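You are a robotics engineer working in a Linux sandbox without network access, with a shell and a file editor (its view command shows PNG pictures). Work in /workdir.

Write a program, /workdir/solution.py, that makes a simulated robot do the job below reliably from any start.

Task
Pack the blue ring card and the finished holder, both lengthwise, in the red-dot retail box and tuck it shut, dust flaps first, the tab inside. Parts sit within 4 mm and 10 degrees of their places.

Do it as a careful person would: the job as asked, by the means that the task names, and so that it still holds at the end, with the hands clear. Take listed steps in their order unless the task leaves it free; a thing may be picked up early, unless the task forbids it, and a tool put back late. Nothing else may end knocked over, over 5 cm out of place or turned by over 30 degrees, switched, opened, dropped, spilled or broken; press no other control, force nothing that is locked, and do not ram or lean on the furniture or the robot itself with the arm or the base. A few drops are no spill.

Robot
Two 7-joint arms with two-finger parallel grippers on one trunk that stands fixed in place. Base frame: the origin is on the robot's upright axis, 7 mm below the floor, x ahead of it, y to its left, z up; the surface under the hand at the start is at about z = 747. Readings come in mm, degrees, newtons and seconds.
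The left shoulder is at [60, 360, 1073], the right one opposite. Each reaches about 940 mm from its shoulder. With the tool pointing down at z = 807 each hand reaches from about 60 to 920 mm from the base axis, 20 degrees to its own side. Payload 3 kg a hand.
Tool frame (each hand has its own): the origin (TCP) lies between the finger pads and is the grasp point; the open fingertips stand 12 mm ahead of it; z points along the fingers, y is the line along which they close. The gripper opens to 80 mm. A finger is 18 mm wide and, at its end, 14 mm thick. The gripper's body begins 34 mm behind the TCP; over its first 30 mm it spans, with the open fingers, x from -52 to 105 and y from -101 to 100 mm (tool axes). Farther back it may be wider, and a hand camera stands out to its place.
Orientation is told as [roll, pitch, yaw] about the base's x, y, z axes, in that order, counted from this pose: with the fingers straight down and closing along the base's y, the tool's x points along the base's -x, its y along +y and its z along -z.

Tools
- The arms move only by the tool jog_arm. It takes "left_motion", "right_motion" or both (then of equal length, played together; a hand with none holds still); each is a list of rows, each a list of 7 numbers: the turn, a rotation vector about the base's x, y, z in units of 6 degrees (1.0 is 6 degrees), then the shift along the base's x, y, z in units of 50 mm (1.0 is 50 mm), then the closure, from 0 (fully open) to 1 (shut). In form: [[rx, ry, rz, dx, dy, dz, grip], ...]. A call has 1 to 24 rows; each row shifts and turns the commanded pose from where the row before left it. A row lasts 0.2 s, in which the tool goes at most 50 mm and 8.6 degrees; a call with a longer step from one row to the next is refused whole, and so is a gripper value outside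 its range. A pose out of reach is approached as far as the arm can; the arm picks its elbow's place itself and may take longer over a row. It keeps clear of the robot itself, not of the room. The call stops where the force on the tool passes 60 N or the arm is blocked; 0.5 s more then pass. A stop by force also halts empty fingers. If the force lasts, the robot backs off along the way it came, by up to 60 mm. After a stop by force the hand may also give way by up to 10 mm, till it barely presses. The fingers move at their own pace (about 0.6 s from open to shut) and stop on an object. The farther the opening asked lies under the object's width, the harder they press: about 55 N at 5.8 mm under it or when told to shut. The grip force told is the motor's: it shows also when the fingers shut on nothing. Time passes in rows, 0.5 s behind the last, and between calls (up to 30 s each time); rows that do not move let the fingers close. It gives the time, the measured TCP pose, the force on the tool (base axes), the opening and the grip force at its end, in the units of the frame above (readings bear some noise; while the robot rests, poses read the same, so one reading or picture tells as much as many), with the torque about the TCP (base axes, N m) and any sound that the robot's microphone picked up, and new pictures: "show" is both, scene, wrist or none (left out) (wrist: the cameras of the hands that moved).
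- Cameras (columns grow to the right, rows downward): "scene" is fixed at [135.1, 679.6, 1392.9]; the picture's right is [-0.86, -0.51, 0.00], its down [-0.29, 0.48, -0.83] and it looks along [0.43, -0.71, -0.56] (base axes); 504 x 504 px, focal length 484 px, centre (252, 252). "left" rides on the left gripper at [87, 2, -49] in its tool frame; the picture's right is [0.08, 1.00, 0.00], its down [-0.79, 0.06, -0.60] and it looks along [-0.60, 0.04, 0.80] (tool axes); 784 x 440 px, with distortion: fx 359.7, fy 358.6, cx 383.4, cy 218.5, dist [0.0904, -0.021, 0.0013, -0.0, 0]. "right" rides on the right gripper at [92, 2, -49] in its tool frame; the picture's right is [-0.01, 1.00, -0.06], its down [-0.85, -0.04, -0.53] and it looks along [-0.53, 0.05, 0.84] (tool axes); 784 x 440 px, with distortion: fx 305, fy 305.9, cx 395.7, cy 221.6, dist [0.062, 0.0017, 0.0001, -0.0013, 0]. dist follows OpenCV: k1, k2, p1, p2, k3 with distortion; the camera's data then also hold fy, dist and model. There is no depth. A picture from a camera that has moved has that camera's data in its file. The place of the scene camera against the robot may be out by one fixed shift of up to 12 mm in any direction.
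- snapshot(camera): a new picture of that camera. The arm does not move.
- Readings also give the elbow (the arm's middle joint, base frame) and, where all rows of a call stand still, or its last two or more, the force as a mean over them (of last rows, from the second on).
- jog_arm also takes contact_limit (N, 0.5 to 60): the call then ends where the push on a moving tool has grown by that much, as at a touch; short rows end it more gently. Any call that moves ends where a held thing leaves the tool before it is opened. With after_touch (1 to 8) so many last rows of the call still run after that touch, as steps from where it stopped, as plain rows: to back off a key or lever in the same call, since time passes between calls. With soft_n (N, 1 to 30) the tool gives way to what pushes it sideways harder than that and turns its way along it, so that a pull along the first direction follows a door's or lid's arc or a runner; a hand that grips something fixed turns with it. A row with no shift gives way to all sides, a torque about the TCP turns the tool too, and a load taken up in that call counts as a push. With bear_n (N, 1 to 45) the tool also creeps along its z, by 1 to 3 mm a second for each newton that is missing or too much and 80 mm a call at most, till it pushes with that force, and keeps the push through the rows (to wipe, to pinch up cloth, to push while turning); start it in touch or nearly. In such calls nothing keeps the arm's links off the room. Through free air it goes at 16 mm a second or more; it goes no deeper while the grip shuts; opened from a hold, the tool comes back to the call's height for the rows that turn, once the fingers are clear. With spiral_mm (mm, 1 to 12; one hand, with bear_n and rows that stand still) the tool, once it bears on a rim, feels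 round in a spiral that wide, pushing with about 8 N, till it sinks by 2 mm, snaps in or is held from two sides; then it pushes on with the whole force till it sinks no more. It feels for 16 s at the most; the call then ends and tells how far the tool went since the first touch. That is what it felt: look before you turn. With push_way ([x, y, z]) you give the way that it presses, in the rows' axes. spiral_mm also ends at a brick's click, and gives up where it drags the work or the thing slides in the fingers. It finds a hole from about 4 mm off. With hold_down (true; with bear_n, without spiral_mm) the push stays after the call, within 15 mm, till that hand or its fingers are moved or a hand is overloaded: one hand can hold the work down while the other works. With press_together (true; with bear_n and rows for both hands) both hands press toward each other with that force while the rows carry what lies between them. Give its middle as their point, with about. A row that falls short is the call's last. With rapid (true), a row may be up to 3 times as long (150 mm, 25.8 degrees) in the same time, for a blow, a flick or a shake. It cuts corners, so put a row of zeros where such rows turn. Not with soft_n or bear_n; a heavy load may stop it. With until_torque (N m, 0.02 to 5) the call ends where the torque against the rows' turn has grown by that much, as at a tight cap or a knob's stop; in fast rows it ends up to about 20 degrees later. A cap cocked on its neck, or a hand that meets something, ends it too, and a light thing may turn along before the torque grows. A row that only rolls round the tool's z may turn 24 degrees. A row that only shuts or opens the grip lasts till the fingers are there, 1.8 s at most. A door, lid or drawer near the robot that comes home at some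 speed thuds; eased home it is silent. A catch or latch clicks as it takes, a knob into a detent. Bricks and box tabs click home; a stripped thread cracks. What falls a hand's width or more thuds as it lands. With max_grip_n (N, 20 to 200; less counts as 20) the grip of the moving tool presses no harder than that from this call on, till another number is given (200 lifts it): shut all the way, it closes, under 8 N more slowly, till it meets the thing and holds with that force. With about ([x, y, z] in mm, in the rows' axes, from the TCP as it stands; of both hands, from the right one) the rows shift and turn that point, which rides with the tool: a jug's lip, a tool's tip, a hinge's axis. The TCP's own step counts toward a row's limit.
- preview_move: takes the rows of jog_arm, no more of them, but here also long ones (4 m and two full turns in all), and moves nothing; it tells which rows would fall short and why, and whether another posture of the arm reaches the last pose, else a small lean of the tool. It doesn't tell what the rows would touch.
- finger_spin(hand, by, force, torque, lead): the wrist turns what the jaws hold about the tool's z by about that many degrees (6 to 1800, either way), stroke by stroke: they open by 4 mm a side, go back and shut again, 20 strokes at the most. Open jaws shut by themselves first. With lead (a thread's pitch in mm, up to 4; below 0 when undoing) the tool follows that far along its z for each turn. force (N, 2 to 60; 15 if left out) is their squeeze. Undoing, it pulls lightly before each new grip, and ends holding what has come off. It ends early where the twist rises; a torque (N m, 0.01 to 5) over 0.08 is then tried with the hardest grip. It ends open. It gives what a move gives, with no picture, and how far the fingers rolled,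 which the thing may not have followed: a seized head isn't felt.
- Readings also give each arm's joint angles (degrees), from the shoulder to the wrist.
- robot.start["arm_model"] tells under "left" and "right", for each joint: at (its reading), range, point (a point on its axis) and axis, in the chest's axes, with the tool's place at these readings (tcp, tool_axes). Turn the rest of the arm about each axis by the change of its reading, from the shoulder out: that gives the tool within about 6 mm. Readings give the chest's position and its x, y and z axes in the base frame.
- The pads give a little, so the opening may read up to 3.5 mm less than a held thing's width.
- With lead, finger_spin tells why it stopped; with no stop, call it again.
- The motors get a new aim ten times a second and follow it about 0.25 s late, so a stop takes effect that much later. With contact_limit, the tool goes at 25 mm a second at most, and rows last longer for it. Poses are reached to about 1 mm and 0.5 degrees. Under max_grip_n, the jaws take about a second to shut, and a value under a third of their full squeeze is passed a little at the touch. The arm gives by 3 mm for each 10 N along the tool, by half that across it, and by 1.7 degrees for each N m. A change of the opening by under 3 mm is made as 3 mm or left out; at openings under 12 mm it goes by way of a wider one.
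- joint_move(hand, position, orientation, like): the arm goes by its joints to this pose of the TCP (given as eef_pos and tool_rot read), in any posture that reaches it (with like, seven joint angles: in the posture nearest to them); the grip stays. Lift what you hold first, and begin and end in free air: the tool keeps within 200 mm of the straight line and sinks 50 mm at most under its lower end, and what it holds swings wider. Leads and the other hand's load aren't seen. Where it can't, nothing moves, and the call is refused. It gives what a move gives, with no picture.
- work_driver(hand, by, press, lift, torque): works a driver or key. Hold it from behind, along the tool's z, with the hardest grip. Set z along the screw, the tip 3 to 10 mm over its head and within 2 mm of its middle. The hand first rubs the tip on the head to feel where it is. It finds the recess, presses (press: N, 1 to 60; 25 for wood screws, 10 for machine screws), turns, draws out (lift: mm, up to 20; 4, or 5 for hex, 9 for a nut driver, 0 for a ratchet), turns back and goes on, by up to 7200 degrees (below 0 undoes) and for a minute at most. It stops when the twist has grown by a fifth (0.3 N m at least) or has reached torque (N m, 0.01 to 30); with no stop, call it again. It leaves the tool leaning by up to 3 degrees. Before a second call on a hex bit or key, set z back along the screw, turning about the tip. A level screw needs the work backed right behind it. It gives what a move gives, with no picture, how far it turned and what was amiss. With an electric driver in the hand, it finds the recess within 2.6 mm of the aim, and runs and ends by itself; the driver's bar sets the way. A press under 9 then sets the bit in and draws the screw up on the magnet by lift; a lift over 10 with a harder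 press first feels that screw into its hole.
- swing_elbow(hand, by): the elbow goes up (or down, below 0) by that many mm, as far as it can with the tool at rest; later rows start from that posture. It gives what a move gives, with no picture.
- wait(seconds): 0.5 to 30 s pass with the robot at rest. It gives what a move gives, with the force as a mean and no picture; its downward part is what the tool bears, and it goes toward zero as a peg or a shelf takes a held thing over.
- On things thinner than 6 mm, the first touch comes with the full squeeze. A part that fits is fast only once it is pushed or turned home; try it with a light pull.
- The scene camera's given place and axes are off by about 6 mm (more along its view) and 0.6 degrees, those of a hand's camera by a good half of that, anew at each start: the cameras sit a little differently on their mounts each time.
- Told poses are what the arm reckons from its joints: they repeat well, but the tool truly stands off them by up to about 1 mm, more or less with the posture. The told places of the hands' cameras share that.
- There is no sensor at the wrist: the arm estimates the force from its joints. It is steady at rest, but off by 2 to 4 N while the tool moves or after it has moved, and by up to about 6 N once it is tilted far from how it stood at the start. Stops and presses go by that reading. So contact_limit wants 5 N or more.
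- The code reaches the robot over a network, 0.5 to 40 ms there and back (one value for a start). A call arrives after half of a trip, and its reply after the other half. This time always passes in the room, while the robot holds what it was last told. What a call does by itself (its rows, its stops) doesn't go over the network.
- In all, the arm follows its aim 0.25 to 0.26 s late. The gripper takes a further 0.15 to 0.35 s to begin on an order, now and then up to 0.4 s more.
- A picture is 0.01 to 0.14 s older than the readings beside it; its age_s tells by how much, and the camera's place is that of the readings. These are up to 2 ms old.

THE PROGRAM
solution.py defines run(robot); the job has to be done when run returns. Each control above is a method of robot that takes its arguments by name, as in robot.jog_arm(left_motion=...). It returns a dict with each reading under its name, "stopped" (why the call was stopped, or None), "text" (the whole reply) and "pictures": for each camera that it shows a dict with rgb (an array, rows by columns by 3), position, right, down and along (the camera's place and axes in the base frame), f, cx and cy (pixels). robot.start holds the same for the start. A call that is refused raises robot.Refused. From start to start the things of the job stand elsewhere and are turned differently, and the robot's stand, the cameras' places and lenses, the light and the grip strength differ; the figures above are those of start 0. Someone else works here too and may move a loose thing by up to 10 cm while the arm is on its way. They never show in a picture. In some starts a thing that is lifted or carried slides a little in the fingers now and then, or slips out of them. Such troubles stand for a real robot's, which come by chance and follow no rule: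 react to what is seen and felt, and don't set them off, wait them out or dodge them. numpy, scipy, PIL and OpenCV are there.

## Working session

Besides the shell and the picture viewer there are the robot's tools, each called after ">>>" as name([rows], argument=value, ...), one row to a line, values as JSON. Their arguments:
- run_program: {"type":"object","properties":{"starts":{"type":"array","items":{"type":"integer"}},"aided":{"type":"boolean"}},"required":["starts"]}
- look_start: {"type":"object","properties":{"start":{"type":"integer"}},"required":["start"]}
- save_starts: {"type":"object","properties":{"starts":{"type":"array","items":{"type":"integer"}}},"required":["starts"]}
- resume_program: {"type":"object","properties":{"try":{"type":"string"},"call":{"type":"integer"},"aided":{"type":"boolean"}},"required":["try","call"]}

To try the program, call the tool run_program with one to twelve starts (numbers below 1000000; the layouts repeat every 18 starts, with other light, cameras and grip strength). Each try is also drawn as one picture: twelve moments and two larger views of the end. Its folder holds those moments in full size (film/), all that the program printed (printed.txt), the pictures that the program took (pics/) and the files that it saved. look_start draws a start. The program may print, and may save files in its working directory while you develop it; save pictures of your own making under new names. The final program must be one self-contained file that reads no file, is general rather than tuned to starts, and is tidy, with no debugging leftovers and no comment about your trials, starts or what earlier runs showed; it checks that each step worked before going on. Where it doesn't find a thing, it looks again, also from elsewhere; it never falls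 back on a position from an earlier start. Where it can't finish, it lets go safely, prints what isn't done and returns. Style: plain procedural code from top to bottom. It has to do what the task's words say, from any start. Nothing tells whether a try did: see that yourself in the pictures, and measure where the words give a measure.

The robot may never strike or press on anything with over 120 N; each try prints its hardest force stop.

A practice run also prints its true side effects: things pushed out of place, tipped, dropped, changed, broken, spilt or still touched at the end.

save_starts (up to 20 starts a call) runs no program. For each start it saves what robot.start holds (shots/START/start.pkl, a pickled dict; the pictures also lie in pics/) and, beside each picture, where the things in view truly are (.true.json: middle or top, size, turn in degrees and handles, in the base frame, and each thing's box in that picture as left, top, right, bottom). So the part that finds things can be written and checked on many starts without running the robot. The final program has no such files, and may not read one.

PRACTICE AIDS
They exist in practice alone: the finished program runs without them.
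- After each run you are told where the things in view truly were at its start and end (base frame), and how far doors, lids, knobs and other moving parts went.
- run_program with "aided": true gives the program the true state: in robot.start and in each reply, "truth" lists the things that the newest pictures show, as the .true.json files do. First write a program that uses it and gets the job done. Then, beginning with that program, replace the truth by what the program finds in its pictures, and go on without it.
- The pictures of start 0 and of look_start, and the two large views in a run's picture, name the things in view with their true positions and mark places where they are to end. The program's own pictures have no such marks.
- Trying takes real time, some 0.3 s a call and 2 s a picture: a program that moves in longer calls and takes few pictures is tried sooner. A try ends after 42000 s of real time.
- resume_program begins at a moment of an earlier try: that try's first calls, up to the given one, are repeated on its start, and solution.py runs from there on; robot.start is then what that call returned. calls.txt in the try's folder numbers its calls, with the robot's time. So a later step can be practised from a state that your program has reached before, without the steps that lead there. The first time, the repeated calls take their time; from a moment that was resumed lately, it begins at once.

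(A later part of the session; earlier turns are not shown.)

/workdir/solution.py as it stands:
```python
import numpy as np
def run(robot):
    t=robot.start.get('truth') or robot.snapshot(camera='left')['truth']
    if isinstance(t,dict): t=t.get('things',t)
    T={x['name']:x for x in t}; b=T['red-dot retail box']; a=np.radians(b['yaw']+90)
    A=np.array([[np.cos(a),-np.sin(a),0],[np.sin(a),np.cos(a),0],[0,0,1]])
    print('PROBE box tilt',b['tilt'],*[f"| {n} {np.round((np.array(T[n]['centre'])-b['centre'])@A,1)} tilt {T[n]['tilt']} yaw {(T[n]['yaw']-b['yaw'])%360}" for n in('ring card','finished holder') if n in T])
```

>>> resume_program(try="055_start137", call=323, aided=true)

```text
start 137: the program ran to its end; ended at 425 s after 0 calls; force stops 0; side effects: none; picture: runs/062_start137/film.png
truly, at the start (base frame, mm): ring card middle [492.0, -160.0, 807.0], turned 91.0 degrees; finished holder middle [475.0, 210.0, 785.0], turned 36.0 degrees; red-dot retail box right dust flap middle [585.0, -44.0, 885.0], turned to 92.0 degrees (shut 0.0, open 90.0); red-dot retail box tuck tab middle [597.0, 32.0, 904.0], turned to 20.0 degrees (shut 90.0, open 22.0); red-dot retail box left dust flap middle [583.0, 108.0, 885.0], turned to 92.0 degrees (shut 0.0, open 90.0); red-dot retail box lid middle [596.0, 32.0, 888.0], turned to 100.0 degrees (shut 0.0, open 110.0); red-dot retail box middle [583.0, 32.0, 819.0], turned -89.0 degrees; green-sealed box middle [650.0, 449.0, 816.0], turned -98.0 degrees; red-sealed box middle [706.0, 440.0, 816.0], turned -98.0 degrees; blue-sealed box middle [764.0, 434.0, 816.0], turned -98.0 degrees; packing pallet middle [546.0, 32.0, 774.0], turned -89.0 degrees; orange-sealed box middle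 [821.0, 424.0, 816.0], turned -98.0 degrees; retail box leaflet middle [875.0, 31.0, 882.0], turned -80.0 degrees; ribbed foam stand middle [735.0, 438.0, 766.0], turned -98.0 degrees
truly, at the end (base frame, mm): red-dot retail box lid middle [584.0, 31.0, 878.0], turned to -0.0 degrees (shut 0.0, open 110.0); red-dot retail box tuck tab middle [573.0, 31.0, 872.0], turned to 87.8 degrees (shut 90.0, open 22.0); red-dot retail box left dust flap middle [582.0, 99.0, 877.0], turned to 0.8 degrees (shut 0.0, open 90.0); red-dot retail box right dust flap middle [584.0, -37.0, 877.0], turned to 0.8 degrees (shut 0.0, open 90.0); red-dot retail box middle [583.0, 31.0, 819.0], turned -89.0 degrees; packing pallet middle [546.0, 32.0, 774.0], turned -89.0 degrees; retail box leaflet middle [875.0, 31.0, 882.0], turned -80.0 degrees
truly, parts that move: red-dot retail box right dust flap turns from 0 (shut) to 90 (open) degrees: 92 at the start, -0 to 92 on the way, 0.8 at the end; red-dot retail box tuck tab turns from 90 (shut) to 22 (open) degrees: 20 at the start, -0 to 116.9 on the way, 87.8 at the end; red-dot retail box left dust flap turns from 0 (shut) to 90 (open) degrees: 92 at the start, -0 to 92 on the way, 0.8 at the end; red-dot retail box lid turns from 0 (shut) to 110 (open) degrees: 100 at the start, -0 to 175 on the way, -0 at the end
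PROBE box tilt 0 | ring card [ 8.   0.9 -9. ] tilt 0 yaw 180.0 | finished holder [ -1.   1. -32.] tilt 90 yaw 358.0
```

>>> resume_program(try="055_start138", call=323, aided=true)

```text
start 138: the program ran to its end; ended at 427 s after 0 calls; force stops 0; side effects: none; picture: runs/063_start138/film.png
truly, at the start (base frame, mm): ring card middle [394.0, -194.0, 792.0], turned 92.0 degrees; finished holder middle [395.0, 196.0, 768.0], turned 162.0 degrees; red-dot retail box right dust flap middle [489.0, -69.0, 875.0], turned to 92.0 degrees (shut 0.0, open 90.0); red-sealed box middle [617.0, 445.0, 798.0], turned -91.0 degrees; red-dot retail box tuck tab middle [499.0, 13.0, 895.0], turned to 20.0 degrees (shut 90.0, open 22.0); green-sealed box middle [559.0, 448.0, 798.0], turned -91.0 degrees; blue-sealed box middle [675.0, 446.0, 798.0], turned -91.0 degrees; red-dot retail box lid middle [499.0, 13.0, 878.0], turned to 100.0 degrees (shut 0.0, open 110.0); orange-sealed box middle [733.0, 442.0, 798.0], turned -91.0 degrees; ribbed foam stand middle [646.0, 446.0, 748.0], turned -91.0 degrees; red-dot retail box middle [485.0, 12.0, 805.0], turned -88.0 degrees; packing pallet middle [446.0, 11.0, 757.0], turned -88.0 degrees; retail box leaflet middle [753.0, 39.0, 864.0], turned -92.0 degrees
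truly, at the end (base frame, mm): red-dot retail box lid middle [485.0, 12.0, 867.0], turned to -0.0 degrees (shut 0.0, open 110.0); red-dot retail box middle [485.0, 12.0, 805.0], turned -88.0 degrees; packing pallet middle [446.0, 11.0, 757.0], turned -88.0 degrees; retail box leaflet middle [753.0, 39.0, 864.0], turned -92.0 degrees
truly, parts that move: red-dot retail box right dust flap turns from 0 (shut) to 90 (open) degrees: 92 at the start, -0 to 92 on the way, 0.9 at the end; red-dot retail box tuck tab turns from 90 (shut) to 22 (open) degrees: 20 at the start, -0 to 115.2 on the way, 88 at the end; red-dot retail box lid turns from 0 (shut) to 110 (open) degrees: 100 at the start, -0 to 175 on the way, -0 at the end
PROBE box tilt 0 | ring card [  7.    0.8 -10. ] tilt 0 yaw 180.0 | finished holder [  0.1   2.  -34. ] tilt 91 yaw 0.0
```

>>> resume_program(try="055_start139", call=323, aided=true)

```text
start 139: the program ran to its end; ended at 423 s after 0 calls; force stops 0; side effects: none; picture: runs/064_start139/film.png
truly, at the start (base frame, mm): ring card middle [514.0, -159.0, 793.0], turned 93.0 degrees; finished holder middle [472.0, 236.0, 770.0], turned -172.0 degrees; red-dot retail box left dust flap middle [595.0, 116.0, 872.0], turned to 92.0 degrees (shut 0.0, open 90.0); red-dot retail box right dust flap middle [603.0, -38.0, 872.0], turned to 92.0 degrees (shut 0.0, open 90.0); red-dot retail box tuck tab middle [612.0, 40.0, 891.0], turned to 20.0 degrees (shut 90.0, open 22.0); red-dot retail box lid middle [611.0, 40.0, 874.0], turned to 100.0 degrees (shut 0.0, open 110.0); red-dot retail box middle [599.0, 39.0, 805.0], turned -87.0 degrees; packing pallet middle [561.0, 37.0, 759.0], turned -87.0 degrees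; green-sealed box middle [631.0, 545.0, 801.0], turned -102.0 degrees; red-sealed box middle [687.0, 531.0, 801.0], turned -102.0 degrees
truly, at the end (base frame, mm): ring card middle [606.0, 40.0, 796.0], turned 93.0 degrees; finished holder middle [598.0, 39.0, 772.0], turned -87.0 degrees; red-dot retail box lid middle [599.0, 39.0, 864.0], turned to -0.0 degrees (shut 0.0, open 110.0); red-dot retail box tuck tab middle [588.0, 38.0, 858.0], turned to 87.8 degrees (shut 90.0, open 22.0); red-dot retail box left dust flap middle [594.0, 107.0, 863.0], turned to 0.9 degrees (shut 0.0, open 90.0); red-dot retail box right dust flap middle [602.0, -30.0, 863.0], turned to 0.9 degrees (shut 0.0, open 90.0); red-dot retail box middle [598.0, 39.0, 805.0], turned -87.0 degrees; packing pallet middle [561.0, 37.0, 759.0], turned -87.0 degrees; retail box leaflet middle [892.0, 47.0, 867.0], turned -83.0 degrees
truly, parts that move: red-dot retail box left dust flap turns from 0 (shut) to 90 (open) degrees: 92 at the start, -0 to 92 on the way, 0.9 at the end; red-dot retail box right dust flap turns from 0 (shut) to 90 (open) degrees: 92 at the start, -0 to 92 on the way, 0.9 at the end; red-dot retail box tuck tab turns from 90 (shut) to 22 (open) degrees: 20 at the start, -0 to 113.3 on the way, 87.8 at the end; red-dot retail box lid turns from 0 (shut) to 110 (open) degrees: 100 at the start, -0 to 175 on the way, -0 at the end
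PROBE box tilt 0 | ring card [ 8.   0.6 -9. ] tilt 0 yaw 180.0 | finished holder [  0.   0. -33.] tilt 91 yaw 0.0
```

>>> resume_program(try="055_start140", call=324, aided=true)

```text
start 140: the program ran to its end; ended at 432 s after 0 calls; force stops 0; side effects: none; picture: runs/065_start140/film.png
truly, at the start (base frame, mm): ring card middle [446.0, -104.0, 795.0], turned 95.0 degrees; finished holder middle [418.0, 283.0, 770.0], turned 154.0 degrees; red-dot retail box right dust flap middle [534.0, 26.0, 877.0], turned to 92.0 degrees (shut 0.0, open 90.0); red-dot retail box tuck tab middle [541.0, 107.0, 897.0], turned to 20.0 degrees (shut 90.0, open 22.0); red-dot retail box lid middle [540.0, 107.0, 880.0], turned to 100.0 degrees (shut 0.0, open 110.0); red-dot retail box middle [527.0, 106.0, 807.0], turned -85.0 degrees; red-dot retail box left dust flap middle [520.0, 187.0, 877.0], turned to 92.0 degrees (shut 0.0, open 90.0); packing pallet middle [487.0, 103.0, 759.0], turned -85.0 degrees; green-sealed box middle [606.0, 619.0, 800.0], turned -95.0 degrees; red-sealed box middle [664.0, 612.0, 800.0], turned -95.0 degrees
truly, at the end (base frame, mm): finished holder middle [526.0, 106.0, 773.0], turned -84.0 degrees; red-dot retail box lid middle [527.0, 105.0, 869.0], turned to -0.0 degrees (shut 0.0, open 110.0); red-dot retail box tuck tab middle [516.0, 104.0, 863.0], turned to 87.9 degrees (shut 90.0, open 22.0); red-dot retail box right dust flap middle [533.0, 34.0, 868.0], turned to 0.9 degrees (shut 0.0, open 90.0); red-dot retail box left dust flap middle [520.0, 177.0, 868.0], turned to 0.9 degrees (shut 0.0, open 90.0); red-dot retail box middle [526.0, 105.0, 807.0], turned -85.0 degrees; packing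 pallet middle [487.0, 103.0, 759.0], turned -85.0 degrees; retail box leaflet middle [785.0, 213.0, 866.0], turned -75.0 degrees
truly, parts that move: red-dot retail box right dust flap turns from 0 (shut) to 90 (open) degrees: 92 at the start, -0 to 92 on the way, 0.9 at the end; red-dot retail box tuck tab turns from 90 (shut) to 22 (open) degrees: 20 at the start, -0 to 120.9 on the way, 87.9 at the end; red-dot retail box lid turns from 0 (shut) to 110 (open) degrees: 100 at the start, -0 to 175 on the way, -0 at the end; red-dot retail box left dust flap turns from 0 (shut) to 90 (open) degrees: 92 at the start, -0 to 92 on the way, 0.9 at the end
PROBE box tilt 0 | ring card [ 8.1  1.3 -9. ] tilt 0 yaw 180.0 | finished holder [  0.1   1.  -34. ] tilt 90 yaw 1.0
```

>>> resume_program(try="055_start141", call=322, aided=true)

```text
start 141: the program ran to its end; ended at 434 s after 0 calls; force stops 0; side effects: none; picture: runs/066_start141/film.png
truly, at the start (base frame, mm): ring card middle [369.0, -146.0, 803.0], turned 89.0 degrees; finished holder middle [377.0, 232.0, 783.0], turned -91.0 degrees; red-dot retail box tuck tab middle [480.0, 43.0, 900.0], turned to 20.0 degrees (shut 90.0, open 22.0); red-dot retail box lid middle [479.0, 43.0, 884.0], turned to 100.0 degrees (shut 0.0, open 110.0); orange-sealed box middle [687.0, 454.0, 812.0], turned -124.0 degrees; blue-sealed box middle [640.0, 488.0, 812.0], turned -124.0 degrees; retail box leaflet middle [720.0, 114.0, 878.0], turned -92.0 degrees; red-sealed box middle [591.0, 519.0, 812.0], turned -124.0 degrees; green-sealed box middle [544.0, 553.0, 812.0], turned -124.0 degrees; red-dot retail box middle [466.0, 43.0, 815.0], turned -91.0 degrees; ribbed foam stand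 middle [616.0, 504.0, 763.0], turned -124.0 degrees
truly, at the end (base frame, mm): red-dot retail box lid middle [466.0, 42.0, 874.0], turned to -0.0 degrees (shut 0.0, open 110.0); red-dot retail box tuck tab middle [456.0, 43.0, 868.0], turned to 87.8 degrees (shut 90.0, open 22.0); red-dot retail box right dust flap middle [465.0, -25.0, 873.0], turned to 0.8 degrees (shut 0.0, open 90.0); red-dot retail box middle [466.0, 42.0, 815.0], turned -91.0 degrees; packing pallet middle [429.0, 44.0, 770.0], turned -91.0 degrees; retail box leaflet middle [720.0, 114.0, 878.0], turned -92.0 degrees
truly, parts that move: red-dot retail box tuck tab turns from 90 (shut) to 22 (open) degrees: 20 at the start, -0 to 121.6 on the way, 87.8 at the end; red-dot retail box lid turns from 0 (shut) to 110 (open) degrees: 100 at the start, -0 to 175 on the way, -0 at the end; red-dot retail box right dust flap turns from 0 (shut) to 90 (open) degrees: 0.8 at the start, 0.8 to 0.8 on the way, 0.8 at the end
PROBE box tilt 0 | ring card [ 7.1 -2.9 -9. ] tilt 0 yaw 180.0 | finished holder [  0.   0. -31.] tilt 91 yaw 0.0
```

>>> resume_program(try="055_start142", call=323, aided=true)

```text
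start 142: the program ran to its end; ended at 437 s after 0 calls; force stops 0; side effects: none; picture: runs/067_start142/film.png
truly, at the start (base frame, mm): ring card middle [465.0, -146.0, 805.0], turned 92.0 degrees; finished holder middle [453.0, 222.0, 782.0], turned 180.0 degrees; red-dot retail box right dust flap middle [556.0, -26.0, 884.0], turned to 92.0 degrees (shut 0.0, open 90.0); red-dot retail box left dust flap middle [549.0, 130.0, 884.0], turned to 92.0 degrees (shut 0.0, open 90.0); red-dot retail box tuck tab middle [566.0, 53.0, 904.0], turned to 20.0 degrees (shut 90.0, open 22.0); red-dot retail box lid middle [565.0, 53.0, 887.0], turned to 100.0 degrees (shut 0.0, open 110.0); red-sealed box middle [704.0, 493.0, 812.0], turned -126.0 degrees; blue-sealed box middle [752.0, 460.0, 812.0], turned -126.0 degrees; green-sealed box middle [659.0, 529.0, 812.0], turned -126.0 degrees; orange-sealed box middle [797.0, 425.0, 812.0], turned -126.0 degrees; red-dot retail box middle [552.0, 52.0, 817.0], turned -88.0 degrees; ribbed foam stand middle [728.0, 478.0, 763.0], turned -126.0 degrees; packing pallet middle [514.0, 50.0, 771.0], turned -88.0 degrees
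truly, at the end (base frame, mm): red-dot retail box lid middle [553.0, 52.0, 877.0], turned to -0.0 degrees (shut 0.0, open 110.0); red-dot retail box tuck tab middle [542.0, 52.0, 871.0], turned to 87.8 degrees (shut 90.0, open 22.0); red-dot retail box left dust flap middle [549.0, 121.0, 876.0], turned to 0.8 degrees (shut 0.0, open 90.0); red-dot retail box right dust flap middle [556.0, -17.0, 876.0], turned to 0.8 degrees (shut 0.0, open 90.0); red-dot retail box middle [552.0, 52.0, 817.0], turned -87.0 degrees; packing pallet middle [514.0, 50.0, 771.0], turned -88.0 degrees; retail box leaflet middle [807.0, -7.0, 879.0], turned -93.0 degrees
truly, parts that move: red-dot retail box right dust flap turns from 0 (shut) to 90 (open) degrees: 92 at the start, -0 to 92 on the way, 0.8 at the end; red-dot retail box left dust flap turns from 0 (shut) to 90 (open) degrees: 92 at the start, -0 to 92 on the way, 0.8 at the end; red-dot retail box tuck tab turns from 90 (shut) to 22 (open) degrees: 20 at the start, -0 to 119.4 on the way, 87.8 at the end; red-dot retail box lid turns from 0 (shut) to 110 (open) degrees: 100 at the start, -0 to 175 on the way, -0 at the end
PROBE box tilt 0 | ring card [ 6.   0.7 -9. ] tilt 0 yaw 180.0 | finished holder [ -2.    0.1 -32. ] tilt 90 yaw 0.0
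```

```bash
cd /workdir && cp solution.py dev/probe_end.py && cp dev/final_055.py solution.py && for d in runs/055_start1*; do cmp solution.py $d/solution.py && echo "same as $d"; done; python -m py_compile solution.py && echo compiled; wc -l solution.py; echo '--- file use / truth / leftovers:'; grep -nE "open\(|np\.(load|save)|imwrite|imread|pickle|truth|DEBUG|debug|TODO" solution.py; echo '--- prints:'; grep -n "print(" solution.py; echo '--- printed in the runs:'; tail -n 5 runs/055_start1*/printed.txt
```

```text
same as runs/055_start131
same as runs/055_start132
same as runs/055_start133
same as runs/055_start134
same as runs/055_start135
same as runs/055_start136
same as runs/055_start137
same as runs/055_start138
same as runs/055_start139
same as runs/055_start140
same as runs/055_start141
same as runs/055_start142
compiled
939 solution.py
--- file use / truth / leftovers:
--- prints:
748:            print(f"Looking again: {trouble}.")
901:            print(f"The {hand} hand could not draw back: {trouble}")
934:        print("The card and the holder are packed, and the box is tucked shut.")
936:            print(f"Not done: the {part.name} was not seen within 4 mm of its place.")
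938:        print(f"Stopped: {trouble}. Not done: {', '.join(to_do)}.")
--- printed in the runs:
==> runs/055_start131/printed.txt <==
The card and the holder are packed, and the box is tucked shut.

==> runs/055_start132/printed.txt <==
The card and the holder are packed, and the box is tucked shut.

==> runs/055_start133/printed.txt <==
The card and the holder are packed, and the box is tucked shut.

==> runs/055_start134/printed.txt <==
The card and the holder are packed, and the box is tucked shut.

==> runs/055_start135/printed.txt <==
The card and the holder are packed, and the box is tucked shut.

==> runs/055_start136/printed.txt <==
The card and the holder are packed, and the box is tucked shut.

==> runs/055_start137/printed.txt <==
The card and the holder are packed, and the box is tucked shut.

==> runs/055_start138/printed.txt <==
The card and the holder are packed, and the box is tucked shut.

==> runs/055_start139/printed.txt <==
The card and the holder are packed, and the box is tucked shut.

==> runs/055_start140/printed.txt <==
The card and the holder are packed, and the box is tucked shut.

==> runs/055_start141/printed.txt <==
The card and the holder are packed, and the box is tucked shut.

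==> runs/055_start142/printed.txt <==
The card and the holder are packed, and the box is tucked shut.
```

```bash
cd /workdir && sed -n 1,470p dev/final_055.py
```

```text
"""Pack the ring card and the holder into the red-dot retail box and tuck it shut.

Box frame: origin in the middle of the rim, x towards the lid's hinge, y along
the box to the left, z up.  Sizes are nominal millimetres; every frame carries
the scale that the cameras measured.
"""
from collections import namedtuple
from contextlib import suppress
from itertools import combinations
from types import SimpleNamespace

import cv2
import numpy as np
from scipy.spatial.transform import Rotation

Frame = namedtuple("Frame", "origin axes scale")
View = namedtuple("View", "origin axes lens dist rgb levels")
Part = namedtuple("Part", "name hand colour top rise model crest face grips hover place lean release")

X, Y, Z = np.eye(3)
HERE = Frame(np.zeros(3), np.eye(3), 1.0)
BENCH = Frame(np.array([530.0, 0.0, 880.0]), np.eye(3), 1.0)  # where the search begins
SIDE = {"left": 1, "right": -1}
OTHER = {"left": "right", "right": "left"}
TOOL_DOWN = np.diag([-1.0, 1.0, -1.0])
BRIGHT, DARK, ANY = np.ones(3) / 3, -np.ones(3) / 3, np.zeros(3)
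RED, GREEN, BLUE = np.array([[1.0, -1.0, 0.0], [-1.0, 0.7, 0.0], [-1.0, -0.4, 1.0]])
PALE_BLUE, STEEL = np.array([[-0.5, -0.35, 1.0], [1.2, -0.5, -0.1]])
DOT_PLACE = np.array([-12.5, -67.3, -13.5])
HINGE = (11.8, 0, 0.5)
CARD_TOP = -22.5  # the packed card's top edge against the rim
TIP = 12.0  # how far the fingertips stand ahead of the TCP
TUCK_GAP = 56
BOX_LEAN = 2.6  # degrees by which the box is leant back while it is shut
BOX_GIVE = 4.3  # how far the rim, the pad and the arms give while the tab is bent


class Trouble(Exception):
    """A step could not be done."""


class OutOfReach(Trouble):
    """An arm stopped short of a pose."""


# ---------------------------------------------------------------- geometry

def turn(axis, degrees):
    return Rotation.from_rotvec(np.multiply(axis, degrees), degrees=True).as_matrix()


def at(frame, x, y, z):
    """The base point that lies at these true millimetres in a frame."""
    return frame.origin + frame.axes @ [x, y, z]


def within(frame, point):
    return (point - frame.origin) @ frame.axes


def subframe(frame, x, y, z, axes=np.eye(3)):
    """A frame at these nominal millimetres in another one."""
    origin = frame.origin + frame.scale * frame.axes @ [x, y, z]
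    return Frame(origin, frame.axes @ axes, frame.scale)


def relative(frame, inner):
    """Express inner (a frame or a view) in a frame's axes."""
    return inner._replace(origin=within(frame, inner.origin), axes=frame.axes.T @ inner.axes)


def carried(frame, inner):
    """The opposite of relative."""
    return inner._replace(origin=at(frame, *inner.origin), axes=frame.axes @ inner.axes)


def tool_pose(frame, x, y, z, yaw, pitch=0):
    """A tool pose in a frame, turned from fingers down."""
    return carried(frame, Frame(np.array([x, y, z]), turn(Z, yaw) @ turn(Y, pitch) @ TOOL_DOWN, 1.0))


def heading(frame):
    return np.degrees(np.arctan2(frame.axes[1, 0], frame.axes[0, 0]))


# ------------------------------------------------------------- edge models
# A model is a list of short edges [start, end, normal, colour].  Each bounds a
# face with that outward normal, which lies to its left as seen from outside
# and stands out from its surroundings by that colour.

def edges(points, normal, colour):
    model = []
        stops = np.linspace(a, b, 2 + int(np.linalg.norm(np.subtract(b, a)) / 20))
        model += [[p, q, normal, colour] for p, q in zip(stops, stops[1:])]
    return model


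def strip(a, b, normal, width, colour):
    """The two long sides of a narrow face that runs from a to b."""
    side = np.cross(normal, np.subtract(b, a))
    side = side * width / 2 / np.linalg.norm(side)
    return edges([a - side, b - side], normal, colour) + edges([b + side, a + side], normal, colour)


def arc(x, y, z, radius, first, last, count):
    angles = np.radians(np.linspace(first, last, count + 1))
    return [np.array([x, y + radius * np.cos(a), z + radius * np.sin(a)]) for a in angles]


def mirrored(model, axis):
    flip = 1 - 2 * axis
    return [[b * flip, a * flip, normal * flip, colour] for a, b, normal, colour in model]


def top_face(x, y, z, colour):
    """A level rectangle of these half sizes."""
    return edges([(x, -y, z), (x, y, z), (-x, y, z), (-x, -y, z), (x, -y, z)], Z, colour)


def uprights(x, y, top, bottom, colour):
    """The four upright edges of a block of these half sizes."""
    corner = (edges([(-x, y, top), (-x, y, bottom)], -X, colour)
              + edges([(-x, y, bottom), (-x, y, top)], Y, colour))
    side = corner + mirrored(corner, Y)
    return side + mirrored(side, X)


PALLET = top_face(156, 305.5, 0, GREEN)
RED_DOT = edges(arc(*DOT_PLACE, 6.5, 360, 0, 8), -X, RED)
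BOX_FRONT = edges([(-11.05, -80, 0), (-11.05, 80, 0)], Z, BRIGHT) + RED_DOT + uprights(12.5, 82.5, -3, -80, ANY)
BOX = BOX_FRONT + edges([(-12.35, 80, 0), (-12.35, -80, 0)], Z, BRIGHT)

CARD_EDGE = top_face(2.5, 78, 0, BLUE)
CARD = top_face(2.5, 78, 0, PALE_BLUE) + uprights(2.5, 78, -3, -75, BLUE)
CARD_FACE = (edges([(2.5, 78, -20), (2.5, 78, -100)], -X, BLUE)
             + edges([(-2.5, 78, -100), (-2.5, -78, -100), (-2.5, -78, -20)], -X, BLUE))

DISC_TOP = arc(0, -45, 0, 27.5, 45, 135, 4)
HOLDER_TOP = (strip((0.5, -19, 10.5), (0.5, 20, 10.5), Z, 4.7, STEEL)
              + strip((0.5, 29, 21.5), (0.5, 67, 21.5), Z, 4.7, STEEL)
              + [edge for a, b in zip(DISC_TOP, DISC_TOP[1:])
                 for edge in strip(a, b, np.cross(b - a, X) / np.linalg.norm(b - a), 5.7, STEEL)])
HOLDER_FACE = (edges(arc(-2.85, -45, 0, 25, 360, 0, 14), -X, DARK)
               + edges(arc(-2.85, -45, 0, 16, 0, 360, 10), -X, DARK)
               + edges([(-2.85, 70, 16.5), (-2.85, 70, -16.5), (-2.85, 32.5, -16.5),
                        (-2.85, 32.5, 16.5), (-2.85, 70, 16.5)], -X, DARK))
HOLDER_OUTLINE = (strip((-1.85, -16, 0), (-1.85, 20, 0), -X, 20.4, ANY)
                  + strip((-1.85, 32, 0), (-1.85, 67, 0), -X, 42, ANY))

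# Lid, tab and flap stand along z of a frame on their hinge.
TAB_TIP = edges([(-0.6, 66, 34.3), (-0.6, -50, 34.3)], Z, BRIGHT)
TAB_INSIDE = edges([(-0.6, -66, 34.3), (-0.6, 66, 34.3)], -X, BRIGHT)
LID = strip((0.4, -78, 11.2), (0.4, 78, 11.2), X, 22.8, BRIGHT)
FLAP = edges([(0.4, 10.5, 3), (0.4, 3, 18), (0.4, -6, 18), (0.4, -7, 3)], X, BRIGHT)

# top: height of the standing part's top edge against the rim; rise: that edge over its frame;
# grips: where it may be taken; hover: the hand's height while it hangs over the box;
# place: its x and y over the box;
# lean: how it is let go, so that it lands without sliding along the box;
# release: the lowest height at which the fingers stay off the lid.
RING_CARD = Part("ring card", "right", BLUE, top=-25, rise=0, model=CARD, crest=CARD_EDGE, face=CARD_FACE,
                 grips=((0, -2), (-30, -2), (30, -2)), hover=134, place=(7, 0.2), lean=0, release=31)
HOLDER = Part("holder", "left", BRIGHT, top=-79, rise=19, model=HOLDER_TOP + HOLDER_FACE,
              crest=HOLDER_TOP, face=HOLDER_FACE + HOLDER_OUTLINE,
              grips=((-39, 26), (42, 20)), hover=94, place=(0.3, 1), lean=-5, release=23)


# ------------------------------------------------------------------ vision

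def project(view, points):
    local = (points - view.origin) @ view.axes
    depth = np.maximum(local[..., 2], 1.0)
    x, y = np.clip(local[..., 0] / depth, -2, 2), np.clip(local[..., 1] / depth, -2, 2)
    k1, k2, p1, p2, k3 = view.dist
    r2 = np.minimum(x * x + y * y, 2.5)
    gain = 1 + r2 * (k1 + r2 * (k2 + r2 * k3))
    u = x * gain + 2 * p1 * x * y + p2 * (r2 + 2 * x * x)
    v = y * gain + 2 * p2 * x * y + p1 * (r2 + 2 * y * y)
    return np.stack([u, v], -1) * np.diag(view.lens)[:2] + view.lens[:2, 2]


def sight_line(view, pixel):
    ray = view.axes @ [*cv2.undistortPoints(np.array(pixel, float), view.lens, view.dist).ravel(), 1]
    return ray / np.linalg.norm(ray)


def sample(image, pixels):
    """Image values at a 2-D array of pixels; NaN outside the picture."""
    return cv2.remap(image, pixels.astype(np.float32), None, cv2.INTER_LINEAR,
                     borderMode=cv2.BORDER_CONSTANT, borderValue=(np.nan,) * 3)


def colours_at(view, frame, points):
    """The colours seen at a 2-D array of nominal points in a frame."""
    return sample(view.levels[1], project(view, frame.origin + frame.scale * np.array(points) @ frame.axes.T))


def make_view(picture):
    rgb = picture["rgb"].astype(np.float32)
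    rgb /= rgb.mean()
    lens = np.array([[picture["f"], 0, picture["cx"]],
                     [0, picture.get("fy", picture["f"]), picture["cy"]], [0, 0, 1.0]])
    return View(np.array(picture["position"], float),
                np.column_stack([picture[key] for key in ("right", "down", "along")]),
                lens, np.array(picture.get("dist", np.zeros(5)), float), rgb,
                {blur: cv2.GaussianBlur(rgb, (0, 0), 0.8 * blur) for blur in (1, 2, 4)})


def blank_fingers(view, tool, gap):
    """Mark the pixels that the fingers cover as unseen."""
    for side in (1, -1):
        corners = [at(tool, x, side * (gap / 2 + y), z) for x in (-11, 11)
                   for y, z in ((-2, 14), (17, 14), (-2, -9), (30, -30))]
        hull = cv2.convexHull(project(view, np.array(corners)).astype(np.int32))
        for image in view.levels.values():
            cv2.fillConvexPoly(image, hull, (np.nan,) * 3)


def contrasts(view, model, origins, matrices, blur):
    """The contrast across each edge in each pose; NaN where it can't be seen."""
    start, end, normal, colour = np.transpose(model, (1, 0, 2))
    placed = np.stack([start, end])[:, None] @ matrices.transpose(0, 2, 1) + origins[:, None]
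    sight = view.origin - placed[0]
    facing = ((normal @ matrices.transpose(0, 2, 1)) * sight).sum(-1) / np.linalg.norm(sight, axis=-1)
    a, b = project(view, placed)
    across = (b - a)[..., ::-1] * [1, -1]
    across *= blur / (np.linalg.norm(across, axis=-1, keepdims=True) + 1e-6)
    image = view.levels[blur]
    spots = [a + share * (b - a) for share in (0.1, 0.3, 0.5, 0.7, 0.9)]
    step = np.mean([sample(image, p + across) - sample(image, p - across) for p in spots], 0)
    contrast = np.where(colour.any(1), (step * colour).sum(-1), 0.5 * np.abs(step).mean(-1))
    return np.where(np.median(facing, 0) > 0.08, contrast, np.nan)


def support_of(views, model, frame):
    """1 where all the visible edges of a model are sharp, 0 where none is."""
    found = np.hstack([contrasts(view, np.array(model, float), frame.origin[None],
                                 frame.scale * frame.axes[None], 1) for view in views])
    return np.nansum(np.tanh(found / 0.08)) / max(np.isfinite(found).sum(), len(model) / 4)


def fit(views, model, guess, shift=(0, 0, 0), tilt=(0, 0, 0), grow=0.0, blurs=(4, 2, 1), seeds=600):
    """Fit a model within these ranges (mm and degrees, in its own axes) of a guess.

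    A cloud of poses is drawn again and again round its best members.
    Gives the best frame and its support.
    """
    model, ranges = np.array(model, float), np.array([*shift, *tilt, grow], float)
    rng = np.random.default_rng(0)

    def poses(cloud):
        change = np.clip(cloud, -1, 1) * ranges
        axes = guess.axes @ Rotation.from_rotvec(change[:, 3:6], degrees=True).as_matrix()
        return guess.origin + change[:, :3] @ guess.axes.T, axes, guess.scale * (1 + change[:, 6])

    def evidence(cloud, blur):
        origins, axes, scales = poses(cloud)
        return np.hstack([contrasts(v, model, origins, axes * scales[:, None, None], blur) for v in views])

    cloud = rng.uniform(-1, 1, (seeds, 7))
    for blur in blurs:
        for _ in range(16 if blur == blurs[-1] else 6):
            votes = np.arcsinh(evidence(cloud, blur) / 0.05)
            usual = np.nansum(votes, 0) / np.maximum(np.isfinite(votes).sum(0), 1)
            scores = np.where(np.isfinite(votes), votes, usual).sum(1)
            best = cloud[np.argsort(-scores)[:30]]
            a, b, c = best[rng.integers(0, 30, (3, 120))]
            cloud = np.vstack([best, np.clip(a + 0.7 * (b - c), -1, 1)])
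    frame = Frame(*(values[0] for values in poses(best[:1])))
    return frame, support_of(views, model, frame)


def red_rays(view):
    """Sight lines to the small red spots of a picture."""
    red, green, blue = np.moveaxis(view.levels[1], 2, 0)
    mask = (red > 1.5 * green) & (red > 1.25 * blue) & (red > 0.35)
    _, _, stats, centres = cv2.connectedComponentsWithStats(mask.astype(np.uint8))
    return [(view.origin, sight_line(view, centre))
            for area, centre in zip(stats[1:, cv2.CC_STAT_AREA], centres[1:]) if 5 < area < 1500]


def red_points(views):
    """Places where sight lines to red spots from two pictures meet."""
    points = []
    for (a, u), (b, v) in combinations([ray for view in views for ray in red_rays(view)], 2):
        reach = np.linalg.lstsq(np.column_stack([u, -v]), b - a, rcond=None)[0]
        p, q = a + reach[0] * u, b + reach[1] * v
        if 100 < reach.min() and reach.max() < 800 and np.linalg.norm(p - q) < 6:
            points.append((p + q) / 2)
    places = []
    while points and len(places) < 5:
        near = np.linalg.norm(np.array(points) - np.array(points)[:, None], axis=2) < 15
        group = near[near.sum(1).argmax()]
        places.append(np.median(np.array(points)[group], 0))
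        points = list(np.array(points)[~group])
    return places


def likely_lines(views, box, height, colour):
    """Frames on the best straight streaks of a colour at about one height round the box."""
    x, y = np.mgrid[-320:200:2.0, -440:440:2.0]
    level = np.stack([x, y, np.full_like(x, height)], -1)
    maps = np.array([[colours_at(view, box, level + z * Z) for view in views] for z in (-6, 0, 6)]) @ colour
    shared = np.nan_to_num(np.fmin.reduce(maps, 1)).max(0)
    shared = cv2.morphologyEx(shared, cv2.MORPH_TOPHAT, np.ones((21, 21)))
    shared[np.isfinite(maps[1]).sum(0) < 2] = 0
    corners = np.mgrid[-15:42:2j, -87:87:2j, height:30:2j].reshape(3, -1).T
    for view in views:
        eye = within(box, view.origin) / box.scale
        shadow = eye + (corners - eye) * (height - eye[2]) / (corners - eye)[:, 2:]
        cv2.fillConvexPoly(shared, cv2.convexHull(((shadow - level[0, 0])[:, 1::-1] / 2).astype(np.int32)), 0)
    u, v = np.mgrid[-70:71:2.0, -70:71:2.0]
    headings, answers = np.arange(-90, 90, 4), []
    for angle in np.radians(headings):
        across = (u * np.cos(angle) + v * np.sin(angle)) / 5
        ridge = (1 - across ** 2) * np.exp(-across ** 2 / 2) * (np.hypot(u, v) < 70)
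        answers.append(cv2.filter2D(shared, -1, ridge))
    strength, lines = np.max(answers, 0), []
    for _ in range(4):
        cell = np.unravel_index(strength.argmax(), x.shape)
        angle = headings[np.argmax([answer[cell] for answer in answers])]
        lines.append(subframe(box, *level[cell], turn(Z, angle)))
        strength[np.hypot(x - x[cell], y - y[cell]) < 50] = 0
    return lines


# ------------------------------------------------------------------ motion

def tool(reply, hand):
    turned = Rotation.from_euler("xyz", reply[hand + "_tool_rot"], degrees=True).as_matrix()
    return Frame(np.array(reply[hand + "_eef_pos"], float), turned @ TOOL_DOWN, 1.0)


def move(rig, hand, *poses, step=40, gap=None, rest=0, **options):
    """Go through poses by at most step mm a row, then stand still for rest rows."""
    if gap is not None:
        rig.gap[hand] = gap
    rows = []
    for pose in poses:
        spin = Rotation.from_matrix(pose.axes @ rig.aim[hand].axes.T).as_rotvec(degrees=True)
        shift = pose.origin - rig.aim[hand].origin
        count = 1 + int(max(np.linalg.norm(shift) / step, np.linalg.norm(spin) / 8))
        rows += [[*(spin / 6 / count), *(shift / 50 / count)]] * count
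        rig.aim[hand] = pose
    rows = [[float(v) for v in (*row, 1 - rig.gap[hand] / 80)] for row in rows + [[0] * 6] * rest]
    for first in range(0, len(rows), 24):
        rig.reply = rig.robot.jog_arm(**{hand + "_motion": rows[first:first + 24]}, **options)
        if rig.reply["stopped"]:
            rig.aim[hand] = tool(rig.reply, hand)
            raise Trouble(rig.reply["stopped"])
        if "out of reach" in rig.reply["text"]:
            rig.aim[hand] = tool(rig.reply, hand)
            raise OutOfReach(f"the {hand} hand can't reach its place")


def settle(rig, hand, pose, **options):
    """Go to a pose and take out what the arm is off by."""
    move(rig, hand, pose, rest=1, **options)
    rig.aim[hand] = tool(rig.reply, hand)
    move(rig, hand, pose, rest=1)


def raised(pose, height):
    return pose._replace(origin=pose.origin + height * Z)


def travel(rig, hand, pose, height, **options):
    """Go to a pose by way of a base height, turning the wrist the way that it can."""
    start, middle = rig.aim[hand], 180 - 50 * SIDE[hand]
    a, b = ((heading(p) - middle + 180) % 360 for p in (start, pose))
    up, over = (raised(p, max(height - p.origin[2], 0)) for p in (start, pose))
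    upright = min(turn(Z, (b - a) / 2) @ start.axes, turn(Z, (a - b) / 2) @ pose.axes,
                  key=lambda axes: axes[2, 2])
    move(rig, hand, up, Frame((up.origin + over.origin) / 2, upright, 1.0), over, pose, **options)


def lift_elbow(rig, hand):
    """Swing an elbow that has sunk towards the other arm out of its way."""
    if SIDE[hand] * rig.reply[hand + "_elbow"][1] < 150:
        rig.reply = rig.robot.swing_elbow(hand=hand, by=250)


def park(rig, hand, box):
    """Take a hand out of the way, to its own side of the box."""
    lift_elbow(rig, OTHER[hand])
    travel(rig, hand, tool_pose(box, -70, 340 * SIDE[hand], 170, -50 * SIDE[hand]), box.origin[2] + 80)


def holding(rig, hand):
    return 1.5 < rig.reply[hand + "_finger_gap"] < 8 and rig.gap[hand] == 0


def photograph(rig, hand, poses, gap=56):
    """Take a picture as near to each pose as the arm gets.  Gives (picture, tool pose, finger gap)."""
    shots = []
    for pose in poses:
        with suppress(OutOfReach):
            travel(rig, hand, pose, pose.origin[2])
        move(rig, hand, gap=gap, rest=1 if gap == rig.gap[hand] else 6)
        picture = rig.robot.snapshot(camera=hand)["pictures"][hand]
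        shots.append((picture, tool(rig.reply, hand), rig.reply[hand + "_finger_gap"]))
    return shots


def look(rig, hand, poses, gap=56):
    """Views from the camera's true place, without the hand's own fingers."""
    views = []
    for picture, pose, opening in photograph(rig, hand, poses, gap):
        views.append(carried(pose, carried(rig.mount[hand], relative(pose, make_view(picture)))))
        blank_fingers(views[-1], pose, opening)
    return views


def survey_poses(hand, middle):
    """Poses from which a hand overlooks its side of the bench."""
    return [tool_pose(middle, x, y * SIDE[hand], 225, 0, 10)
            for x, y in ((-170, 110), (-90, 190), (-170, 280))]


def look_across(rig, hand, box, places, height=75):
    """Look along the box from over these x."""
    return look(rig, hand, [tool_pose(box, x, 12 * SIDE[hand], height, -90 * SIDE[hand]) for x in places])


# ---------------------------------------------------------- finding things

def landmarks(shots):
    """Sight lines in the tool frame to spots that several pictures share; zero where one is unseen."""
    sift = cv2.SIFT_create(1500, contrastThreshold=0.015, enable_precise_upscale=True)
    features = [sift.detectAndCompute(picture["rgb"], None) for picture, _, _ in shots]
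    rays = np.zeros((len(shots), len(features[0][0]), 3))
    for seen, (spots, looks), (picture, pose, _) in zip(rays, features, shots):
        if min(len(seen), len(spots)) < 2:
            continue
        view = relative(pose, make_view(picture))
        for best, second in cv2.BFMatcher().knnMatch(features[0][1], looks, k=2):
            if best.distance < 0.75 * second.distance:
                seen[best.queryIdx] = sight_line(view, spots[best.trainIdx].pt)
    on_fingers = np.linalg.norm(rays[1:] - rays[0], axis=2) < 0.01
    rays[1:][on_fingers] = 0
    return rays[:, rays.any(2).sum(0) > 3]


def solve_mount(shots):
    """The correction to a camera's told place that makes its sight lines meet; None if they don't."""
    rays = landmarks(shots)
    tools = np.array([pose.axes for _, pose, _ in shots])
    eyes = np.array([picture["position"] for picture, _, _ in shots])

    def misses(change, weights):
        origins = (eyes + tools @ change[:3])[:, None]
        lines = rays @ (tools @ turn(change[3:], 1)).transpose(0, 2, 1)
        far, near = np.cross(lines, lines[0]), np.cross(lines, origins[0] - origins)
        nearness = -(weights * far * near).sum((0, 2)) / ((weights * near ** 2).sum((0, 2)) + 1e-9)
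        return far + near * np.clip(nearness, 1 / 1000, 1 / 100)[:, None]

    change, seen = np.zeros(6), rays.any(2, keepdims=True)
    weights = 1.0 * seen
    for tolerance in np.geomspace(0.12, 0.003, 20):
        weights = seen / (1 + (misses(change, weights) ** 2).sum(2, keepdims=True) / tolerance ** 2) ** 2
        errors = np.array([(misses(change + nudge, weights) * np.sqrt(weights)).ravel()
                           for nudge in 0.01 * np.eye(7, 6)])
        change -= 0.01 * np.linalg.lstsq((errors[:6] - errors[6]).T, errors[6], rcond=None)[0]
    if ((weights > 0.25).sum((1, 2)) < 8).sum() > 2 or np.linalg.norm(change) > 25:
        return None
    eye, axes = within(shots[0][1], eyes[0]), turn(change[3:], 1)
    return Frame(eye + change[:3] - axes @ eye, axes, 1.0)
```

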